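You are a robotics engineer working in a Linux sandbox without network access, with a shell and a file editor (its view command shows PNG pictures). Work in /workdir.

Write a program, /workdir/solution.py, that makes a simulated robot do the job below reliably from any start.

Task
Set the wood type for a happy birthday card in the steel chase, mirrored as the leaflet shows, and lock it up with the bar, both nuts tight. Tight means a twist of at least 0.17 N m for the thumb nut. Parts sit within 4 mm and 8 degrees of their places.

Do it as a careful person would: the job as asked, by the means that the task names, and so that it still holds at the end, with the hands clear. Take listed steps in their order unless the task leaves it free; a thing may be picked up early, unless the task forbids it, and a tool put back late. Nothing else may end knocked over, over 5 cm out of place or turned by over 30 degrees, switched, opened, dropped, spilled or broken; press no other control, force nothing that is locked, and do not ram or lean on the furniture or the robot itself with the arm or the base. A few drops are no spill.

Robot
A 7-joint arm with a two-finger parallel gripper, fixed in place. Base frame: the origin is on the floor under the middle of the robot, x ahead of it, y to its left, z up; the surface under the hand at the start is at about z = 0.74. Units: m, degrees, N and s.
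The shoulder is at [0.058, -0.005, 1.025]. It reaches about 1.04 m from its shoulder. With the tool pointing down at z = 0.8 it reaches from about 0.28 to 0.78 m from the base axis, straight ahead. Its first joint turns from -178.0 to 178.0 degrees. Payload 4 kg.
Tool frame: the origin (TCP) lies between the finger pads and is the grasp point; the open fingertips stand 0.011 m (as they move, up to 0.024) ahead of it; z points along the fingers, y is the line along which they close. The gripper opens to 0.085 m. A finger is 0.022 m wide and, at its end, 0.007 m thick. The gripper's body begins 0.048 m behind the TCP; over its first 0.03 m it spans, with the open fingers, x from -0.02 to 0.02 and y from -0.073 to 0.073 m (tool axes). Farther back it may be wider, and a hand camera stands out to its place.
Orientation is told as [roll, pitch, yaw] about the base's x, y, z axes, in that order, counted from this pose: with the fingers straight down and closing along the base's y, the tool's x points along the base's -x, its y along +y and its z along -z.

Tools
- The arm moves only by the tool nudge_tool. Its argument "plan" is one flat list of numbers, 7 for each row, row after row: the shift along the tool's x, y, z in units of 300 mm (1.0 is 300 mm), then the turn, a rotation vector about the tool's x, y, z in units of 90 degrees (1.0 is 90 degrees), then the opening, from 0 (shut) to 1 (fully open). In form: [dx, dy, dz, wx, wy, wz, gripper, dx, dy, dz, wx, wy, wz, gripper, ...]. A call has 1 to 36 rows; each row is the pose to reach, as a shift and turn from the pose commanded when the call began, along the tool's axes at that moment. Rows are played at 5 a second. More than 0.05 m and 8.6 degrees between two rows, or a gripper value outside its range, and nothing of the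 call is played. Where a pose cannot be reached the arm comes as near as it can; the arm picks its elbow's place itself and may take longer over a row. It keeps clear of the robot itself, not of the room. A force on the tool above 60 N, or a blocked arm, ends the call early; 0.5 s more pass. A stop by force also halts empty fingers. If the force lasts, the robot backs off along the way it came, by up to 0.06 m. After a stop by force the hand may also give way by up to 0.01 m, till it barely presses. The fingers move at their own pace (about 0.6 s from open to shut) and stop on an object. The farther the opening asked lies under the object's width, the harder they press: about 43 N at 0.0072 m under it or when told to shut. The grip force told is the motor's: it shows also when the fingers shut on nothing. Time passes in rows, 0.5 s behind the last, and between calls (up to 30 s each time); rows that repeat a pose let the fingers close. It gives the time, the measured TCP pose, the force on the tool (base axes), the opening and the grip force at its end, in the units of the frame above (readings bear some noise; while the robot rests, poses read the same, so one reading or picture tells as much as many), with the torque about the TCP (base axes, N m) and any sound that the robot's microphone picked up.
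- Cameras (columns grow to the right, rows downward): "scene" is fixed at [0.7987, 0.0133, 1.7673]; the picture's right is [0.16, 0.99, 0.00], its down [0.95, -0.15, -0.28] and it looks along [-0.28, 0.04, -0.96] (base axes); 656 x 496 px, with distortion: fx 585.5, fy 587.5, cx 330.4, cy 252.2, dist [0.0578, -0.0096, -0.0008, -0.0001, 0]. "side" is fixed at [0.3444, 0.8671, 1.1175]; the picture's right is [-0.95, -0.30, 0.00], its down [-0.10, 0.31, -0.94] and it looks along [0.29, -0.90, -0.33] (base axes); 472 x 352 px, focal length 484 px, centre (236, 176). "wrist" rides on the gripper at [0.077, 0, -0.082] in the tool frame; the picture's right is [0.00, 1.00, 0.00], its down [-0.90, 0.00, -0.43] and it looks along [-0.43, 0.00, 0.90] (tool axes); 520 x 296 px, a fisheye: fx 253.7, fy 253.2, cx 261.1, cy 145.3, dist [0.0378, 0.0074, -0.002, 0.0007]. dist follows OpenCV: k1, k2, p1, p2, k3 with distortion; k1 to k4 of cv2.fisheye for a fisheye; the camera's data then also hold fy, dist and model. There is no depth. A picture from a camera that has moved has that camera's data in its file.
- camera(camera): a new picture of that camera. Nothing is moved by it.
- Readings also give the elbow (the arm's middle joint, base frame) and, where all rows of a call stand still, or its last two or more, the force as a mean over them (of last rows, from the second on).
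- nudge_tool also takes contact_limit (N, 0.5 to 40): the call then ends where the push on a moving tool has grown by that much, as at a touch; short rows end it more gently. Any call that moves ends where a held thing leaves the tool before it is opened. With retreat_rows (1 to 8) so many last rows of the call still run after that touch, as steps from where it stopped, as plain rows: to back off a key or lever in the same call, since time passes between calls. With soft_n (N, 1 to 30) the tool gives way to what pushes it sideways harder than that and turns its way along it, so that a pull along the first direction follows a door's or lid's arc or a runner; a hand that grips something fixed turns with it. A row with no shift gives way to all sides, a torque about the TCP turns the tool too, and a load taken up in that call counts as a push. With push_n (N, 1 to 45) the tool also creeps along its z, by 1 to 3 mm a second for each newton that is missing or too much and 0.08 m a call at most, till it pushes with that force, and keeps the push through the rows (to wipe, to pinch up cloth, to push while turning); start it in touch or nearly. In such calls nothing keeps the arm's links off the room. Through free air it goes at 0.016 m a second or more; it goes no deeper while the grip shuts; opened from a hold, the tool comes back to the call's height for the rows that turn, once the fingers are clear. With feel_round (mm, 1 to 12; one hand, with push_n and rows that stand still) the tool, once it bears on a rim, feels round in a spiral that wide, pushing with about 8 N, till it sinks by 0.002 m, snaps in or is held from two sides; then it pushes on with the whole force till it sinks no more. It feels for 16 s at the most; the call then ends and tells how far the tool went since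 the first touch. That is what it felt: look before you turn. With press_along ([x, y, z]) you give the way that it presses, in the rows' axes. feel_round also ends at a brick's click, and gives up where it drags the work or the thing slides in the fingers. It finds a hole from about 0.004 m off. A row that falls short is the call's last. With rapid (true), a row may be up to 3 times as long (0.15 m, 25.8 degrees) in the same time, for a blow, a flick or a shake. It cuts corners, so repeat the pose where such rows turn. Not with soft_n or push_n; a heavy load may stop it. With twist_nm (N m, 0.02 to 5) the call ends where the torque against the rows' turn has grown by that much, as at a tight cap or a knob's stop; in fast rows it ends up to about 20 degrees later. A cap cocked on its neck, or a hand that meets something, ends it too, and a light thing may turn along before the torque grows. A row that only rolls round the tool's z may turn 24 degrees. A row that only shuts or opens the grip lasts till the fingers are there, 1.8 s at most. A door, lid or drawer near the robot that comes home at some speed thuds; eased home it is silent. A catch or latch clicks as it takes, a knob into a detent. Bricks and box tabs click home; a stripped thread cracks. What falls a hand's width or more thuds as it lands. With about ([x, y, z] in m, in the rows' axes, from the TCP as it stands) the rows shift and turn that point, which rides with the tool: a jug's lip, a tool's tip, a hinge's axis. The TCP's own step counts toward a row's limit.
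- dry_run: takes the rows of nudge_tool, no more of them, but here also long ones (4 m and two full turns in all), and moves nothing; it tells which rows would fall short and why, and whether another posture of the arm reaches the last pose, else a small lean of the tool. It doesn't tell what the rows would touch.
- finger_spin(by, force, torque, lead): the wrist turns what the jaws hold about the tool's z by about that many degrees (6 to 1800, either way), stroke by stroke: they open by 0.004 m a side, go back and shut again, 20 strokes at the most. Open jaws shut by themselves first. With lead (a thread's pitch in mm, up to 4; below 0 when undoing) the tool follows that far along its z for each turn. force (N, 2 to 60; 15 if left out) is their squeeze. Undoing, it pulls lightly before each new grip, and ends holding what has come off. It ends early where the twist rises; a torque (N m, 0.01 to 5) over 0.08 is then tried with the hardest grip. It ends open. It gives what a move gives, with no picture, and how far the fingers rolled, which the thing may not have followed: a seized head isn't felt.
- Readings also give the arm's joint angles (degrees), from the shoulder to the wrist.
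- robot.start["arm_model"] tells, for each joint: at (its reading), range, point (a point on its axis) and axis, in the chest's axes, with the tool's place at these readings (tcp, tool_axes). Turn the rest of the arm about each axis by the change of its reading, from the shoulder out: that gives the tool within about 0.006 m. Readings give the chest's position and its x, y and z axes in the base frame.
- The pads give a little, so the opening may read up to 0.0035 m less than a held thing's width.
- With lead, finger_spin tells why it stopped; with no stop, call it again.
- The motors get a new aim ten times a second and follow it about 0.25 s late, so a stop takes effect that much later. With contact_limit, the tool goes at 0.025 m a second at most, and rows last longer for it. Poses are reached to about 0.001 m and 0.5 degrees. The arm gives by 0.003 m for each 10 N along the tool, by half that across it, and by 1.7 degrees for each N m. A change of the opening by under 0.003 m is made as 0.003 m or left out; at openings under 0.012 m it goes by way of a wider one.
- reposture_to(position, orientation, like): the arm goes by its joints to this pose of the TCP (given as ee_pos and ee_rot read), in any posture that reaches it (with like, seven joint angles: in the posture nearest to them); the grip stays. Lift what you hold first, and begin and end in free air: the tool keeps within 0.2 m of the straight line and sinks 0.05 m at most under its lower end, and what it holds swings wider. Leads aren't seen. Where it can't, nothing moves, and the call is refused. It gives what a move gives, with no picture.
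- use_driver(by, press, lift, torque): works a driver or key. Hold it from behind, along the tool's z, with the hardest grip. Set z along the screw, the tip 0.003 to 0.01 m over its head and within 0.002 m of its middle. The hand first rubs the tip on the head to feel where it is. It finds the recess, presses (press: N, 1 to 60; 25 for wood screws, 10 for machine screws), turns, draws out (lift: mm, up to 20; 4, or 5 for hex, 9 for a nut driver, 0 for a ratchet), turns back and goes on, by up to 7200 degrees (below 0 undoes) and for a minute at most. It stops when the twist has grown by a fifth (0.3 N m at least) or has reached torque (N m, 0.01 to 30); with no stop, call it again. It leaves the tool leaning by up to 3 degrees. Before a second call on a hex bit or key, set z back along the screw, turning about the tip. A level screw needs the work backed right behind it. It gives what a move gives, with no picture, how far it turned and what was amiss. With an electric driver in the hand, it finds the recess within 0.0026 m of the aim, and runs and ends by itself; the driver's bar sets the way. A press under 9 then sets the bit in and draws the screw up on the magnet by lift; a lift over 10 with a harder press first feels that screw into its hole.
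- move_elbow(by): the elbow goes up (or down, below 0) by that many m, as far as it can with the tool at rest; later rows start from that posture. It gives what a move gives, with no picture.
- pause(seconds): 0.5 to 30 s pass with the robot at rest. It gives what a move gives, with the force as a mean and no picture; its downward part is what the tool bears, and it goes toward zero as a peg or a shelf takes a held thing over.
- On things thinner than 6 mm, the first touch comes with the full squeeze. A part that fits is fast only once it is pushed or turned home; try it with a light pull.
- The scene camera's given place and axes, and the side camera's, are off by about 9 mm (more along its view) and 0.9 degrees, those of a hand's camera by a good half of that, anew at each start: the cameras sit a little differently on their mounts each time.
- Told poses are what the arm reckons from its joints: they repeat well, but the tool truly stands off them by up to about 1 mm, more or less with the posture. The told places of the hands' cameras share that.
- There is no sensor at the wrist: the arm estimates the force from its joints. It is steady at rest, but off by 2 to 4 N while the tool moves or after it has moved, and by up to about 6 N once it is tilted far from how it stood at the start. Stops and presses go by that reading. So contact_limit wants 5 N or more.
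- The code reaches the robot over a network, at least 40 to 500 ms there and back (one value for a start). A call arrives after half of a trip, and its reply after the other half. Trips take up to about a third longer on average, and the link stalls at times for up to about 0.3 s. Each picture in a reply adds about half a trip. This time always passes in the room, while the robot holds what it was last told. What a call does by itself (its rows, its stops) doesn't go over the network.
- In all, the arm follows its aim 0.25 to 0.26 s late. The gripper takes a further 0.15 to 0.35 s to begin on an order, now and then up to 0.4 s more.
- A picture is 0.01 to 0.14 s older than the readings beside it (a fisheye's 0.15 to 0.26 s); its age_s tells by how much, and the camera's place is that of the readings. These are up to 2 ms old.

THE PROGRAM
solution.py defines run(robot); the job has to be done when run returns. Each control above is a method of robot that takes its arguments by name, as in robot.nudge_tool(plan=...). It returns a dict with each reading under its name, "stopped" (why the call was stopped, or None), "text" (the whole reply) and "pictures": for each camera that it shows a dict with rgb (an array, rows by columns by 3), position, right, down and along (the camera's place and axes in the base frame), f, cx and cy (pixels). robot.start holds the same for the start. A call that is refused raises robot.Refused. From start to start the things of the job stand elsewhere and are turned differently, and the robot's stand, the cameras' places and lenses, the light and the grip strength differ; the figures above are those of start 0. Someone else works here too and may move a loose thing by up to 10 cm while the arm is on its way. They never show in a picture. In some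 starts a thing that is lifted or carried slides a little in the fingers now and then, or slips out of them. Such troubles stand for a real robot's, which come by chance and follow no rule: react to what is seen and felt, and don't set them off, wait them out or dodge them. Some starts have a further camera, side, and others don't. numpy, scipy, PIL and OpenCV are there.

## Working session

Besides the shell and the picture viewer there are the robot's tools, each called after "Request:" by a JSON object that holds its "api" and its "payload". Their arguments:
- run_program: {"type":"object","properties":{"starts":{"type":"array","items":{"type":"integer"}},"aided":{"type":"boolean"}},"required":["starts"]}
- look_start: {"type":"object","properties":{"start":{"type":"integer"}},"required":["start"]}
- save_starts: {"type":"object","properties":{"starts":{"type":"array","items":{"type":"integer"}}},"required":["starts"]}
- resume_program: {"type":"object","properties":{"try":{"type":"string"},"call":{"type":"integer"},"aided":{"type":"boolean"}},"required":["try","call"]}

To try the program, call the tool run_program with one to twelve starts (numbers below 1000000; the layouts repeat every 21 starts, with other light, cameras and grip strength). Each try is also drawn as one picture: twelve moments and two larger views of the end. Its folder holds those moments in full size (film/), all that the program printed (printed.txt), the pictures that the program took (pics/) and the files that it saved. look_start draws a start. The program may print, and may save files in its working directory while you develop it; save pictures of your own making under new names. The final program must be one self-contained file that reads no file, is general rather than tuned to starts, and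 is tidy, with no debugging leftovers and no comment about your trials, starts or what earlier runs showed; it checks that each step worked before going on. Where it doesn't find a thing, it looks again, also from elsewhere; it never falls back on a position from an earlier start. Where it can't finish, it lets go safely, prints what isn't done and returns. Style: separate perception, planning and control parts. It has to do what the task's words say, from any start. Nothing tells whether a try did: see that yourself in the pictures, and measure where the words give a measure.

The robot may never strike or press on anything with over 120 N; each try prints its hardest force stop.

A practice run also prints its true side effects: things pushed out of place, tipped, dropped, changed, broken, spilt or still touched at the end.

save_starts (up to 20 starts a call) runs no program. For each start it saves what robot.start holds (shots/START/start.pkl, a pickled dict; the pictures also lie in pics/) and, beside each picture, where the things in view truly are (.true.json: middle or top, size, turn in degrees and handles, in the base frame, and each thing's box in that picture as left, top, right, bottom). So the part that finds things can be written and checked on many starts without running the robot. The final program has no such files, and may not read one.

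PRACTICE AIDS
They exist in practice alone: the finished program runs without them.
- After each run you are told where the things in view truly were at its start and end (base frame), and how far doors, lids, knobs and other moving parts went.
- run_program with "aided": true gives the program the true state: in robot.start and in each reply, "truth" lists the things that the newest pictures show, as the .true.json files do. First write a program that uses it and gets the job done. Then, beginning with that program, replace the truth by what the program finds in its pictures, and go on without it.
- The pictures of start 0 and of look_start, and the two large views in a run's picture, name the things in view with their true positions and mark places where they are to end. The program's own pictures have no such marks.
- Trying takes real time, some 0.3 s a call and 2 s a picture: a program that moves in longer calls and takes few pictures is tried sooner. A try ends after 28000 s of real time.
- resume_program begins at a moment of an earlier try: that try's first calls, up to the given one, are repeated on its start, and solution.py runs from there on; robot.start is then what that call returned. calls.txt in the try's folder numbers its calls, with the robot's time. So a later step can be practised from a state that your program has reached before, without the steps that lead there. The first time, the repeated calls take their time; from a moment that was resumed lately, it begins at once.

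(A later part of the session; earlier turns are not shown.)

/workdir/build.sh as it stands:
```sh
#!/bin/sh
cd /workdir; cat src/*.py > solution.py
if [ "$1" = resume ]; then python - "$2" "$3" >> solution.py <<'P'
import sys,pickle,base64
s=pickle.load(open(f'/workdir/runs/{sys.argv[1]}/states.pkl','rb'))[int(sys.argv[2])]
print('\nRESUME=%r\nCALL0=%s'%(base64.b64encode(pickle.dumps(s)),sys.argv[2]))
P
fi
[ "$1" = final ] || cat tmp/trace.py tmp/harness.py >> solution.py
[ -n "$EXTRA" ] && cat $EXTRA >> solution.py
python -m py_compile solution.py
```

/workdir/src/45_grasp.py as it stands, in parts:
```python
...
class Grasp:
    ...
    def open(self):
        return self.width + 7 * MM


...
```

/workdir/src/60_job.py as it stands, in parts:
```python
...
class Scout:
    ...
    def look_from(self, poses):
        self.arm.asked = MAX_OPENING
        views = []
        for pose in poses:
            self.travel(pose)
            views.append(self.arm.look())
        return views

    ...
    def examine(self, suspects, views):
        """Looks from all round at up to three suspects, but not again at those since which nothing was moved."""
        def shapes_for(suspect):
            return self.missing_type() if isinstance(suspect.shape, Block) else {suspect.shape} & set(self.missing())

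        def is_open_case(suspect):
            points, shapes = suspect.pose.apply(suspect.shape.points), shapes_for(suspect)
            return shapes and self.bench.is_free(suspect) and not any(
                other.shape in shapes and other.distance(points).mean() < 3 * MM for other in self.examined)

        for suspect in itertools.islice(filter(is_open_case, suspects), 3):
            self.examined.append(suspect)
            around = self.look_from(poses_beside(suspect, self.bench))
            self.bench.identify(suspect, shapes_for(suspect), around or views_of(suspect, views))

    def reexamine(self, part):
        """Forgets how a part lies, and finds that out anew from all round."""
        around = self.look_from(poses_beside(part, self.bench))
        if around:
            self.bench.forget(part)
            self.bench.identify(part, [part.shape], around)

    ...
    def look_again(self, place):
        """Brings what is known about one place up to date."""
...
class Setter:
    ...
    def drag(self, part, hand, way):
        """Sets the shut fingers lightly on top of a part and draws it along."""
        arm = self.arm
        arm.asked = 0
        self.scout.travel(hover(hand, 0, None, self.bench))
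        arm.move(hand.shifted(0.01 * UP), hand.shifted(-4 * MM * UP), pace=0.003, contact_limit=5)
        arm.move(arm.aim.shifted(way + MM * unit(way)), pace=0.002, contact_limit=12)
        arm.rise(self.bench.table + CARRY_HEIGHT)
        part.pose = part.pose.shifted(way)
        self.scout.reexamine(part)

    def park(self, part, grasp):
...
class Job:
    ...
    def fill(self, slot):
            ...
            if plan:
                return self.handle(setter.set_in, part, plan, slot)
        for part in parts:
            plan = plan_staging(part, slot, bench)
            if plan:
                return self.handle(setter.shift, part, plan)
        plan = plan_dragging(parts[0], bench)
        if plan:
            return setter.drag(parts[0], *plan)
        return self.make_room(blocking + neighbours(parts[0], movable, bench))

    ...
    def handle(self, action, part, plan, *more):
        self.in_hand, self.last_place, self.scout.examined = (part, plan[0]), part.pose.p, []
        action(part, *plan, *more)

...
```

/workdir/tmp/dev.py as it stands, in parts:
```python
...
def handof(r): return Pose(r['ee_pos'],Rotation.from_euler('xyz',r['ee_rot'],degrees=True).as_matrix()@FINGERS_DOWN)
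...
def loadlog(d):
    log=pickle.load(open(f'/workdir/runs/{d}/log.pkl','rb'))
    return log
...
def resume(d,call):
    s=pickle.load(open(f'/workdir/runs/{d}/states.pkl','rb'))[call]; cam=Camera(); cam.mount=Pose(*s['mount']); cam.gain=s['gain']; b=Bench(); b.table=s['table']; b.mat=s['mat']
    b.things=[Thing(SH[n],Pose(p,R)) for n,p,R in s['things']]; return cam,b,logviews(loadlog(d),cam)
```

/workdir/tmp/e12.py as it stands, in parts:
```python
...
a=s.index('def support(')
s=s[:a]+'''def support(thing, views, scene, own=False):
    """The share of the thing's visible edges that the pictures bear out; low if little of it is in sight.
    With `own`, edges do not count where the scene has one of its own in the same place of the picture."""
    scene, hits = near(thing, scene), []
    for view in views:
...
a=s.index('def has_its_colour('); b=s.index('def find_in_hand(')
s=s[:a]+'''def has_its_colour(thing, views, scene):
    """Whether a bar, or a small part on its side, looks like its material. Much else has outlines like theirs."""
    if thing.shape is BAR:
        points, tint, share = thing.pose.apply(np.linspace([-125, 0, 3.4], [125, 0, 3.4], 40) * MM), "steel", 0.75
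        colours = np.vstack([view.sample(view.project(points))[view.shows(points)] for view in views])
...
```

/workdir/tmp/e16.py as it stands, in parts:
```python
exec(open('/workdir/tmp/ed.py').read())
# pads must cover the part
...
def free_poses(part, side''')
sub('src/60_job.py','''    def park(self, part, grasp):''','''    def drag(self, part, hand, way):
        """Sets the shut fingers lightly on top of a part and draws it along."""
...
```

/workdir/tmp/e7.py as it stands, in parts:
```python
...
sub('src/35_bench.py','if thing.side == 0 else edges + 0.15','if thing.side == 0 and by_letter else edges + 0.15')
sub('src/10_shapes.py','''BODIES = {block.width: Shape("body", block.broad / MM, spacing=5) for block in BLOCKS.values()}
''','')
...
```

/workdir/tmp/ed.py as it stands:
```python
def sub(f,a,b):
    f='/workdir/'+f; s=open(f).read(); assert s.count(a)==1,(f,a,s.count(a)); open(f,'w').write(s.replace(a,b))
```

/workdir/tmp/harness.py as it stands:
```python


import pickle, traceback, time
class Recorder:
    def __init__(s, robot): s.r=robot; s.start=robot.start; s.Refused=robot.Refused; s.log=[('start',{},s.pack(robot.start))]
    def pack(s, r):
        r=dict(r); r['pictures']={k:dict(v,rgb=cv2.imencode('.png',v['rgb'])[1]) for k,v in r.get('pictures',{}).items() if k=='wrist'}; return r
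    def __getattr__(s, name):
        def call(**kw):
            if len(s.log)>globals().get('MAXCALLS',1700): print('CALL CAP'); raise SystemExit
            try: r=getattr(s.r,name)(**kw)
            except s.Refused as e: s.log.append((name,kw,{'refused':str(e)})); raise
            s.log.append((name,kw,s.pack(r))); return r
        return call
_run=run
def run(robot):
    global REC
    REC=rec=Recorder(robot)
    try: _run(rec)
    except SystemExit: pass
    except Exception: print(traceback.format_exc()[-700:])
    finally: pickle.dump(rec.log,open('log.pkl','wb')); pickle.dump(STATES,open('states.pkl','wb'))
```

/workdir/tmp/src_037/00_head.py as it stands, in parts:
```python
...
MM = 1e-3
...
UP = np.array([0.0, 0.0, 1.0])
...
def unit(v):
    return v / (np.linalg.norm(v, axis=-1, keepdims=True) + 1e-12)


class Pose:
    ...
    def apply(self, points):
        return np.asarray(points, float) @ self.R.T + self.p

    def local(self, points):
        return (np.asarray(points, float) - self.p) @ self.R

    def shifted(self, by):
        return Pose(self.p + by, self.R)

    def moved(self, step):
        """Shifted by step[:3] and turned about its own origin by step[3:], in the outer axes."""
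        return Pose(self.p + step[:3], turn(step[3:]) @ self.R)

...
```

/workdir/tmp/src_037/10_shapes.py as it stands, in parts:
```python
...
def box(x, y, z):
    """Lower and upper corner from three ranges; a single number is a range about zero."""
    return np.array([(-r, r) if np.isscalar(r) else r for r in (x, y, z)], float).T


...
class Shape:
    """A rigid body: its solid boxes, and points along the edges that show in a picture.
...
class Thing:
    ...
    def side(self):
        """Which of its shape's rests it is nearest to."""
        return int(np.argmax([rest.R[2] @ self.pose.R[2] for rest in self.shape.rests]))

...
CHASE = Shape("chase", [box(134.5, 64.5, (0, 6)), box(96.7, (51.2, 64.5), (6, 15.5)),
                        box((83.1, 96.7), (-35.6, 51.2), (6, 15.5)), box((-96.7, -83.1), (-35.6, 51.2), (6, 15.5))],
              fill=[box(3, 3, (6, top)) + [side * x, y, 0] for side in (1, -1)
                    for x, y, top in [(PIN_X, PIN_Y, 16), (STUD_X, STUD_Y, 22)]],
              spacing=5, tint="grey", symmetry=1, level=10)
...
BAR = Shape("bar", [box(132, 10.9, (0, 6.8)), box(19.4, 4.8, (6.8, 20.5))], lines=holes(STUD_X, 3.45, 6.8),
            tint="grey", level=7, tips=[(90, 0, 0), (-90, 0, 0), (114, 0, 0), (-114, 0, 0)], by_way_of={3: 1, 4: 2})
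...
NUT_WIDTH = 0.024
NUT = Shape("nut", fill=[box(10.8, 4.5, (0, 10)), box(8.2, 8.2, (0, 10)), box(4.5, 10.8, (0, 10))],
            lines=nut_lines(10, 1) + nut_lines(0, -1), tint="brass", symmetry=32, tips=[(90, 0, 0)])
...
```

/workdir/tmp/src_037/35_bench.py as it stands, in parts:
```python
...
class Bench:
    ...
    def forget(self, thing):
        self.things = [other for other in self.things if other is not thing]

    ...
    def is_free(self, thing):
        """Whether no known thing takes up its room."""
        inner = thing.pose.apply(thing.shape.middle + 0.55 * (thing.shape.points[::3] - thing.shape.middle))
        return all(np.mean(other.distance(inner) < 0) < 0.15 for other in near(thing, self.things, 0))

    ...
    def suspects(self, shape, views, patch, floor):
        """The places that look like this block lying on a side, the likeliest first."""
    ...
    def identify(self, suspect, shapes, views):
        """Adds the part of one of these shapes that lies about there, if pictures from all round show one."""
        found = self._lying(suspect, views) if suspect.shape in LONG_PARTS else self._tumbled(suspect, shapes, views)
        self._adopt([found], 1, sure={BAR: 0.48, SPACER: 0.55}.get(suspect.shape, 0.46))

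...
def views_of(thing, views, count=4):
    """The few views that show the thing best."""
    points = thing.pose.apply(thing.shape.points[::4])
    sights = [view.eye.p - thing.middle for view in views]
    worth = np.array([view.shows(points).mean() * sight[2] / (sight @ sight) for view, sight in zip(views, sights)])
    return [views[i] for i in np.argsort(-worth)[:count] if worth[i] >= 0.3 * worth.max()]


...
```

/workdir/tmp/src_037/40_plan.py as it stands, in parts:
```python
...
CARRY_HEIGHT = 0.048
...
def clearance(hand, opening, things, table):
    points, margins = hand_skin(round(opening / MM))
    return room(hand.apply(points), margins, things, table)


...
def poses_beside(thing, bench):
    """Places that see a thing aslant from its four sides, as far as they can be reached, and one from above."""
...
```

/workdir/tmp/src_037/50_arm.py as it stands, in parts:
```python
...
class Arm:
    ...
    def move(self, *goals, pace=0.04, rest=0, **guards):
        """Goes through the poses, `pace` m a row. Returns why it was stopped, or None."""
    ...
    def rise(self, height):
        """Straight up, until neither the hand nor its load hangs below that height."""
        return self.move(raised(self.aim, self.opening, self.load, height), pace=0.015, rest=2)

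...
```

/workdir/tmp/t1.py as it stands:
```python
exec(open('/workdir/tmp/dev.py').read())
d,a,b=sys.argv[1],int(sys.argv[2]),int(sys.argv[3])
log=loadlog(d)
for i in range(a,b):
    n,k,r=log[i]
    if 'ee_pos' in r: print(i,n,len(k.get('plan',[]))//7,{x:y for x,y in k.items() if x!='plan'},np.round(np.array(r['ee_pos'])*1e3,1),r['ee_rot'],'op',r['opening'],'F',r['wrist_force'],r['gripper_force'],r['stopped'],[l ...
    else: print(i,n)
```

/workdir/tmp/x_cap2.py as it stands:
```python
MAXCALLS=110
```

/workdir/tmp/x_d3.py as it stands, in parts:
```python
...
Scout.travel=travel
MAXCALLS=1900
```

Request:
{"api": "resume_program", "payload": {"try": "037_start112", "call": 82, "aided": true}}

```text
start 112: the program ran to its end; ended at 482 s after 110 calls; force stops 0; side effects: none; picture: runs/038_start112/film.png
truly, at the start (base frame, m): type chase middle [0.587, 0.092, 0.751], turned -87.0 degrees; daisy block middle [0.65, 0.427, 0.757], turned -87.0 degrees; letter h block middle [0.59, 0.323, 0.757], turned -89.0 degrees; letter a block middle [0.65, 0.375, 0.757], turned -92.0 degrees; letter p block middle [0.59, 0.427, 0.757], turned -93.0 degrees; letter p block middle [0.642, -0.238, 0.757], turned -103.0 degrees; letter y block middle [0.65, 0.323, 0.757], turned -90.0 degrees; daisy block middle [0.661, -0.135, 0.757], turned -100.0 degrees; letter b block middle [0.583, -0.227, 0.757], turned -102.0 degrees; letter i block middle [0.7, 0.316, 0.757], turned -31.0 degrees; letter r block middle [0.601, -0.125, 0.757], turned -99.0 degrees; letter t block middle [0.71, 0.375, 0.757], turned -93.0 degrees; letter h block middle [0.651, -0.186, 0.757], turned -98.0 degrees; letter d block middle [0.59, 0.375, 0.757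], turned -91.0 degrees; letter a block middle [0.592, -0.176, 0.757], turned -97.0 degrees; letter y block middle [0.72, -0.146, 0.757], turned -101.0 degrees
truly, at the end (base frame, m): type chase middle [0.587, 0.092, 0.751], turned -87.0 degrees; daisy block middle [0.65, 0.427, 0.757], turned -87.0 degrees; letter h block middle [0.59, 0.323, 0.757], turned -89.0 degrees; letter a block middle [0.65, 0.375, 0.757], turned -92.0 degrees; letter p block middle [0.59, 0.427, 0.757], turned -93.0 degrees; letter p block middle [0.642, -0.238, 0.757], turned -103.0 degrees; letter y block middle [0.65, 0.323, 0.757], turned -90.0 degrees; daisy block middle [0.661, -0.135, 0.757], turned -100.0 degrees; letter b block middle [0.583, -0.227, 0.757], turned -102.0 degrees; letter i block middle [0.7, 0.316, 0.757], turned -31.0 degrees; letter r block middle [0.601, -0.125, 0.757], turned -99.0 degrees; letter t block middle [0.71, 0.375, 0.757], turned -93.0 degrees; letter h block middle [0.651, -0.186, 0.757], turned -98.0 degrees; letter d block middle [0.59, 0.375, 0.757], turned -91.0 degrees; letter a block middle [0.592, -0.176, 0.757], turned -97.0 degrees; letter y block middle [0.72, -0.146, 0.757], turned -101.0 degrees
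CALL CAP
```

```bash
cd /workdir && grep -v elbow runs/038_start112/trace.txt | cut -c1-170 | head -40; python tmp/t1.py 038_start112 1 10 | cut -c1-200
```

```text
== #82 t166 the spacer
   #85 move STOP stopped in row 13: the force on the tool chan at 664.2 102.7 778.9 F -0.6 0.7 0.9
   examined spacer 673.1 102.8 747.2 5 -> []
== #97 t229 the spacer
   adopt [] ['1.40', '1.40', '1.07', '0.95', '0.91', '0.87'] doubt ['spacer', 'spacer']
   adopt [('spacer', 0, '0', '664.5 102.4 747.2')] ['0.84'] doubt []
   examined spacer 665.4 102.5 749.1 5 -> [('spacer', 0)]
== #113 t262 the spacer
   #116 move STOP stopped in row 13: the force on the tool chan at 664.7 102.3 778.9 F -0.2 -0.1 1.1
   examined spacer 673.2 103.1 747.2 5 -> []
== #128 t324 the spacer
   adopt [] ['1.40', '1.40', '1.09', '0.97', '0.88', '0.84'] doubt ['spacer', 'spacer']
   adopt [] ['1.40', '1.40', '1.09', '0.97', '0.88', '0.84'] doubt ['spacer', 'spacer']
   adopt [] ['1.40', '1.40', '1.28', '1.28', '0.95', '0.89'] doubt ['spacer', 'spacer', 'spacer']
   examined spacer 675.6 101.3 765.4 5 -> []
   examined spacer 727.5 142.5 858.2 5 -> []
   adopt [] ['1.04', '1.04', '1.01', '1.00', '0.86', '0.78'] doubt ['spacer', 'spacer', 'spacer', 'spacer']
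   examined spacer 820.8 -49.9 777.7 4 -> []
   examined spacer 768.5 148.4 766.9 5 -> []
   examined spacer 765.3 59.1 767.2 5 -> []
   adopt [] ['1.40', '1.40', '1.28', '1.27', '0.96', '0.89'] doubt ['spacer', 'spacer', 'spacer']
   adopt [] ['1.04', '1.04', '1.01', '1.00', '0.86', '0.78'] doubt ['spacer', 'spacer', 'spacer', 'spacer']
1 nudge_tool 23 {} [673.8 105.3 812.7] [1.0, 0.3, -100.8] op 0.0 F [1.9, 0.8, 0.1] 20.6 None []
2 nudge_tool 4 {} [663.6 102.2 812.5] [0.0, -0.1, -86.6] op 0.0 F [1.0, 0.7, 0.3] 20.6 None []
3 nudge_tool 13 {'contact_limit': 5} [664.2 102.7 778.9] [-0.1, -0.1, -86.6] op 0.0 F [0.7, 0.6, 0.9] 21.2 stopped in row 13: the force on the tool changed by as much as was asked; the commanded pose 
4 nudge_tool 5 {'contact_limit': 12} [674.1 103.1 779. ] [0.0, 0.0, -86.6] op 0.0 F [1.3, 1.0, -0.6] 21.1 None []
5 nudge_tool 5 {} [673.5 102.8 811.9] [0.0, 0.0, -86.6] op 0.0 F [0.4, 0.9, -1.1] 20.7 None []
6 nudge_tool 14 {} [633.9  95.8 814. ] [-0.2, 8.1, -170.3] op 0.0852 F [1.5, -0.1, -0.3] 0.1 None []
7 camera
8 nudge_tool 6 {} [651.2 -39.5 818.1] [-0.3, 0.0, -176.4] op 0.0852 F [1.3, 0.1, -0.1] 0.1 None []
9 camera
```

```bash
cd /workdir && python - <<'E'
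exec(open('/workdir/tmp/ed.py').read())
sub('src/60_job.py','''        arm.move(arm.aim.shifted(way + MM * unit(way)), pace=0.002, contact_limit=12)
        arm.rise(self.bench.table + CARRY_HEIGHT)
        part.pose = part.pose.shifted(way)
        self.scout.reexamine(part)
''','''        pressing = arm.aim.shifted(-2 * MM * UP)
        arm.move(pressing, pressing, pressing.shifted(way + MM * unit(way)), pace=0.002)
        arm.rise(self.bench.table + CARRY_HEIGHT)
        self.bench.forget(part)
        self.scout.look_again(part.pose.p)
''')
sub('src/60_job.py','return setter.drag(parts[0], *plan)','return self.handle(setter.drag, parts[0], plan)')
E
echo "MAXCALLS=60" > tmp/x_cap2.py; EXTRA=tmp/x_cap2.py ./build.sh resume 037_start112 82
```

```text
(no output)
```

Request:
{"api": "resume_program", "payload": {"try": "037_start112", "call": 82, "aided": true}}

```text
start 112: the program ran to its end; ended at 354 s after 60 calls; force stops 0; side effects: sort daisy is still touched; picture: runs/039_start112/film.png
truly, at the start (base frame, m): type chase middle [0.587, 0.092, 0.751], turned -87.0 degrees; daisy block middle [0.65, 0.427, 0.757], turned -87.0 degrees; letter h block middle [0.59, 0.323, 0.757], turned -89.0 degrees; letter a block middle [0.65, 0.375, 0.757], turned -92.0 degrees; letter p block middle [0.59, 0.427, 0.757], turned -93.0 degrees; letter p block middle [0.642, -0.238, 0.757], turned -103.0 degrees; letter y block middle [0.65, 0.323, 0.757], turned -90.0 degrees; daisy block middle [0.661, -0.135, 0.757], turned -100.0 degrees; letter b block middle [0.583, -0.227, 0.757], turned -102.0 degrees; letter i block middle [0.7, 0.316, 0.757], turned -31.0 degrees; letter r block middle [0.601, -0.125, 0.757], turned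 -99.0 degrees; letter t block middle [0.71, 0.375, 0.757], turned -93.0 degrees; letter h block middle [0.651, -0.186, 0.757], turned -98.0 degrees; letter d block middle [0.59, 0.375, 0.757], turned -91.0 degrees; letter a block middle [0.592, -0.176, 0.757], turned -97.0 degrees; letter y block middle [0.72, -0.146, 0.757], turned -101.0 degrees
truly, at the end (base frame, m): type chase middle [0.587, 0.092, 0.751], turned -87.0 degrees; daisy block middle [0.617, 0.162, 0.8], turned -88.0 degrees; letter h block middle [0.59, 0.323, 0.757], turned -89.0 degrees; letter a block middle [0.65, 0.375, 0.757], turned -92.0 degrees; letter p block middle [0.59, 0.427, 0.757], turned -93.0 degrees; letter p block middle [0.642, -0.238, 0.757], turned -103.0 degrees; letter y block middle [0.65, 0.323, 0.757], turned -90.0 degrees; daisy block middle [0.661, -0.135, 0.757], turned -100.0 degrees; letter b block middle [0.583, -0.227, 0.757], turned -102.0 degrees; letter i block middle [0.7, 0.316, 0.757], turned -31.0 degrees; letter r block middle [0.601, -0.125, 0.757], turned -99.0 degrees; letter t block middle [0.71, 0.375, 0.757], turned -93.0 degrees; letter h block middle [0.651, -0.186, 0.757], turned -98.0 degrees; letter d block middle [0.59, 0.375, 0.757], turned -91.0 degrees; letter a block middle [0.592, -0.176, 0.757], turned -97.0 degrees; letter y block middle [0.72, -0.146, 0.757], turned -101.0 degrees
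CALL CAP
```

```bash
cd /workdir && grep -v elbow runs/039_start112/trace.txt | cut -c1-170 | head -40; python tmp/t1.py 039_start112 3 6 | cut -c1-200
```

```text
== #82 t166 the spacer
   #85 move STOP stopped in row 13: the force on the tool chan at 664.3 102.5 778.8 F -0.5 1.1 0.2
   adopt [] ['1.40', '1.35', '0.99', '0.81', '0.78', '0.75'] doubt ['spacer', 'spacer', 'spacer']
   adopt [('spacer', 0, '0', '670.9 103.0 747.2')] ['0.83'] doubt []
   examined spacer 670.8 103.2 747.2 5 -> [('spacer', 0)]
   adopt [] ['0.56', '0.53', '0.52', '0.49', '0.49', '0.47'] doubt ['L']
== #103 t238 the spacer
   #106 move STOP stopped in row 13: the force on the tool chan at 670.9 103.3 778.9 F -1.2 1.0 1.1
   adopt [] ['1.40', '1.27', '0.96', '0.92', '0.89', '0.87'] doubt ['spacer', 'spacer', 'spacer']
   adopt [('spacer', 0, '0', '674.9 103.3 747.2')] ['0.74'] doubt []
   examined spacer 674.5 103.0 747.1 5 -> [('spacer', 0)]
== #124 t309 the spacer
   confirm spacer True 0.86 moved 0.3 0.7 0.0 0.0 0.0 -0.0 
   #129 picked at 674.8 103.7 747.1 side 0 slant 0 w 18.0 open 18.0 grasp 0.0 0.0 35.4 tilt 0 j 4.4 56.8 -11.1 63.2 10.6 60.8 72.3
   in hand: ('-0.1 0.2 0.4 0.0 -0.5 0.1', '0.74')
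   chase True 0.83 0.1 0.0 -0.0 -0.0 -0.0 -0.2
   #132 move  at 0.0 -0.2 12.5 0.1 -0.2 0.0 F -1.8 2.6 0.5
   #133 move  at 0.0 -0.1 -0.1 0.1 -0.3 0.0 F -0.9 0.5 1.1
   chase True 0.82 0.0 0.1 -0.0 -0.0 -0.0 0.0
   confirm spacer True 0.83 moved -0.4 0.2 -0.0 -0.0 -0.0 0.1 slot -0.3 -0.4 -0.0 0.0 -0.0 0.1
== #136 t341 * in the top row
   confirm * True 0.80 moved -0.2 -0.3 -0.0 0.0 0.0 -0.1 
   #141 picked at 650.3 427.4 756.2 side 0 slant 0 w 28.0 open 28.0 grasp 0.0 3.3 36.7 tilt 7 j 41.1 67.5 12.9 37.0 -8.5 70.1 -31.5
3 nudge_tool 13 {'contact_limit': 5} [664.3 102.5 778.8] [-0.1, 0.0, -86.3] op 0.0 F [1.1, 0.6, 0.2] 20.8 stopped in row 13: the force on the tool changed by as much as was asked; the commanded pose n
4 nudge_tool 8 {} [673.8 103.3 779. ] [0.0, 0.0, -86.3] op 0.0 F [-1.6, 1.4, 2.7] 15.8 None []
5 nudge_tool 5 {} [673.7 102.8 811.5] [0.0, 0.0, -86.3] op 0.0 F [1.8, -0.2, -1.3] 20.9 None []
```

```bash
cd /workdir && python - <<'E'
exec(open('/workdir/tmp/ed.py').read())
sub('src/60_job.py','pressing.shifted(way + MM * unit(way))','pressing.shifted(way + 3 * MM * unit(way))')
sub('src/60_job.py','''            self.examined.append(suspect)
            around = self.look_from(poses_beside(suspect, self.bench))
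            self.bench.identify(suspect, shapes_for(suspect), around or views_of(suspect, views))
''','''            around = self.look_from(poses_beside(suspect, self.bench))
            self.bench.identify(suspect, shapes_for(suspect), around or views_of(suspect, views))
            if self.bench.is_free(suspect):
                self.examined.append(suspect)
''')
sub('src/60_job.py','''        """Looks from all round at up to three suspects, but not again at those since which nothing was moved."""''','''        """Looks from all round at up to three suspects. Those that prove to be nothing are left until a part moves."""''')
sub('src/10_shapes.py','''NUT = Shape("nut", fill=[box(10.8, 4.5, (0, 10)), box(8.2, 8.2, (0, 10)), box(4.5, 10.8, (0, 10))],''','''NUT = Shape("nut", fill=[box(x, y, (0, 10)) for x, y in [(11.8, 1), (10.8, 4.5), (8.2, 8.2), (4.5, 10.8), (1, 11.8)]],''')
E
python tmp/t1.py 037_start95 463 474 | cut -c1-200;  python tmp/t1.py 037_start95 896 914 | cut -c1-140; cat > tmp/t25.py <<'E'
exec(open('/workdir/tmp/dev.py').read())
log=loadlog('037_start95'); print(log[472][2]['text']); print(log[472][2]['joint angles'],log[472][2]['elbow'])
cam,b,V=resume('037_start95',446)
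h=handof(log[472][2]); 
for t in b.things:
    if t.shape is not NUT: 
        c=clearance(h,0.031,[t],0.6)
        if c<0.019: print(t.shape.name,c)
print(clearance(h,0.031,[],b.table))
E
python tmp/t25.py
```

```text
463 nudge_tool 23 {} [548.7 -11.2 816.5] [-0.2, -0.4, 50.9] op 0.0246 F [-1.7, 2.1, -1.2] 23.9 None []
464 nudge_tool 3 {} [554.7 -14.7 816.9] [-0.1, -0.8, 43.0] op 0.0246 F [-1.0, 0.1, -1.7] 24.5 None []
465 camera
466 nudge_tool 18 {'contact_limit': 6} [554.7 -15.2 768.7] [-0.1, -0.8, 43.0] op 0.0246 F [0.8, 1.0, 1.3] 24.3 None []
467 nudge_tool 3 {} [554.7 -15.1 767.8] [-0.1, -0.9, 43.0] op 0.0308 F [0.3, 0.7, 0.4] 0.0 None []
468 nudge_tool 5 {} [555.1 -15.2 811.9] [-0.1, -0.9, 43.0] op 0.0308 F [-0.7, 0.3, -1.7] 0.0 None []
469 camera
470 nudge_tool 18 {} [551.5   0.3 809.4] [-0.2, 60.0, 103.2] op 0.0308 F [-0.8, 1.9, 1.2] 0.1 None []
471 move_elbow 0 {'by': 0.103966351697755} [551.6   0.2 809.7] [-0.3, 59.9, 103.0] op 0.0308 F [-0.9, 2.1, 0.2] 0.1 None []
472 nudge_tool 10 {'contact_limit': 10} [551.5   0.3 769.8] [-0.1, 59.6, 103.3] op 0.0308 F [-2.6, 0.9, 0.4] 0.1 stopped in row 10: the force on the tool changed by as much as was asked; the commanded
473 nudge_tool 5 {} [551.6   0.5 809.1] [-0.2, 59.9, 103.1] op 0.0308 F [-2.1, 1.0, 0.6] 0.1 None []
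896 nudge_tool 11 {'contact_limit': 8} [416.3  79.8 811.6] [-0.3, -2.0, -139.7] op 0.0242 F [-1.6, -1.5, -2.0] 23.7 None []
897 nudge_tool 9 {} [511.1  -0.3 817.7] [-0.2, -2.1, 179.9] op 0.0242 F [-0.7, 0.6, -2.6] 23.9 None []
898 camera
899 nudge_tool 18 {'contact_limit': 6} [511.9  -0.4 768.9] [-0.2, -2.1, 179.9] op 0.0242 F [-1.4, -0.5, 1.2] 23.6 None []
900 nudge_tool 3 {} [511.8  -0.2 768.1] [-0.2, -2.1, 179.9] op 0.0316 F [-1.0, 0.2, 0.1] 0.1 None []
901 nudge_tool 5 {} [511.6  -0.9 811.7] [-0.2, -2.1, 179.9] op 0.0316 F [-1.7, -0.1, -0.7] 0.1 None []
902 camera
903 nudge_tool 21 {} [511.  -16.1 809.6] [-0.3, 60.1, -90.4] op 0.0316 F [1.1, 1.5, -0.5] 0.1 None []
904 move_elbow 0 {'by': 0.05200559198769519} [510.5 -15.8 809.3] [-0.4, 60.0, -90.0] op 0.0316 F [0.1, 0.7, 1.3] 0.0 None []
905 nudge_tool 10 {'contact_limit': 10} [510.6 -16.2 762.7] [-0.4, 60.1, -90.0] op 0.0316 F [1.3, 1.9, -0.4] 0.2 None []
906 nudge_tool 3 {} [510.5 -16.1 762.8] [-0.4, 60.1, -90.0] op 0.0242 F [1.1, 1.8, -0.3] 24.4 None []
907 nudge_tool 15 {} [511.1  17.8 775.8] [0.3, -30.0, -90.2] op 0.0242 F [-1.0, 1.0, 0.4] 23.7 None []
908 nudge_tool 4 {'contact_limit': 6} [510.8  17.5 767.7] [0.1, -29.8, -90.2] op 0.0242 F [-1.7, 0.2, 1.8] 23.3 None []
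909 nudge_tool 3 {} [510.7  17.4 767.7] [0.1, -29.8, -90.2] op 0.0304 F [-1.8, -0.2, 1.7] 0.1 None []
910 nudge_tool 13 {'contact_limit': 10} [510.4 -16.2 769.4] [0.1, 59.8, -89.9] op 0.0304 F [0.0, 2.7, 0.3] 0.0 None []
911 nudge_tool 3 {} [510.5 -16.1 769.9] [0.0, 59.8, -89.9] op 0.0242 F [0.1, 2.3, 0.0] 23.9 None []
912 nudge_tool 14 {} [510.7  17.4 775.8] [0.2, -30.0, -89.7] op 0.0242 F [-1.9, 0.3, 0.4] 24.0 None []
913 nudge_tool 4 {'contact_limit': 6} [510.7  17.6 766.9] [0.0, -30.0, -90.2] op 0.0242 F [-2.4, 0.8, -0.7] 23.9 None []
time_s: 909.5
ee_pos: [0.5515, 0.0003, 0.7698]
ee_rot: [-0.1, 59.6, 103.3]
wrist_force: [-2.6, 0.9, 0.4]
moment: [-0.06, -0.37, 0.48]
opening: 0.0308
gripper_force: 0.1
joint angles: [35.6, 63.3, 7.3, 93.2, 56.7, 64.3, -152.7]
elbow: [0.3691, 0.215, 1.213]
joints allow a turn about the tool's z of: [110.0, -340.0]
chest position: [-0.0, -0.0002, 1.0246]
chest axes: [[1.0, 0.0, 0.0], [0.0, 1.0, 0.0], [0.0, 0.0, 1.0]]
stopped in row 10: the force on the tool changed by as much as was asked; the commanded pose now lies on the row's line, as far along as the tool got
[35.6, 63.3, 7.3, 93.2, 56.7, 64.3, -152.7] [0.3691, 0.215, 1.213]
A 0.018898124541839978
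H 0.01851099876112977
Y 0.015646538555781256
A 0.014820408521611086
D 0.014308789553228769
H 0.013973956435388882
T 0.01378970264916715
R 0.013670361534542852
I 0.013608950552249153
B 0.013610693229134685
bar 0.00711356185186247
0.007257620447925772
```

```bash
cd /workdir && cat > tmp/t25.py <<'E'
exec(open('/workdir/tmp/dev.py').read())
log=loadlog('037_start95')
cam,b,V=resume('037_start95',446)
h=handof(log[472][2]); 
for t in b.things:
    if t.shape in (BAR,CHASE) or t.shape.name in 'BIRT':
        P=h.local(t.pose.apply(t.shape.points))*1e3
        P=P[(abs(P[:,1])<75)&(P[:,2]<30)]
        if len(P):
            for z0 in range(-150,0,15):
                Q=P[(P[:,2]>z0)&(P[:,2]<z0+15)]
                if len(Q) and Q[:,0].max()>-55: print(t.shape.name,z0,Q[np.argmax(Q[:,0])])
E
python tmp/t25.py; ls runs/037_start95/film | head -20
```

```text
bar -90 [-50.87 -22.57 -79.67]
00_0s.png
01_53s.png
02_126s.png
03_215s.png
04_362s.png
05_505s.png
06_776s.png
07_1008s.png
08_1241s.png
09_1527s.png
10_1786s.png
11_2111s.png
```

```bash
cd /workdir && python - <<'E'
import cv2,glob,numpy as np
fs=sorted(glob.glob('shots/*/pics/*side.png')); print(len(fs))
ims=[cv2.resize(cv2.imread(f),(472,352)) for f in fs[:8]]
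cv2.imwrite('tmp/a.png',np.vstack([np.hstack(ims[i:i+4]) for i in (0,4)])); print(fs[:8])
E
```

```text
20
['shots/0/pics/000_side.png', 'shots/1/pics/000_side.png', 'shots/10/pics/000_side.png', 'shots/11/pics/000_side.png', 'shots/12/pics/000_side.png', 'shots/13/pics/000_side.png', 'shots/14/pics/000_side.png', 'shots/15/pics/000_side.png']
```

View /workdir/tmp/a.png

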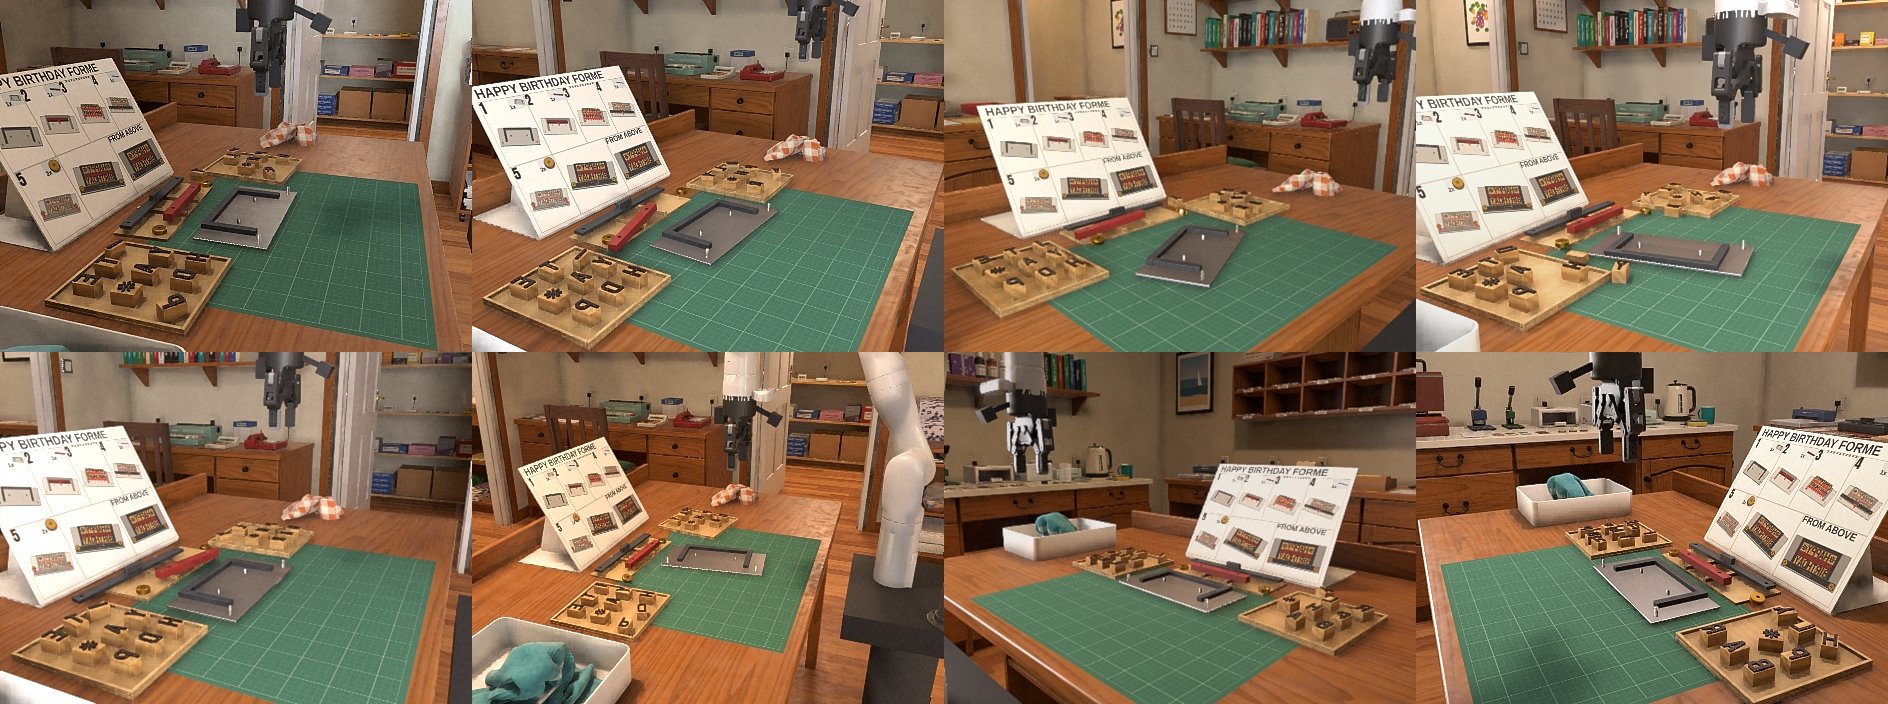

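```bash
cd /workdir && sed -i 's/^MAXCALLS=1900/MAXCALLS=1500/' tmp/x_d3.py && awk 'length>120{print FILENAME":"FNR": "$0}' src/*.py; EXTRA=tmp/x_d3.py ./build.sh
```

```text
(no output)
```

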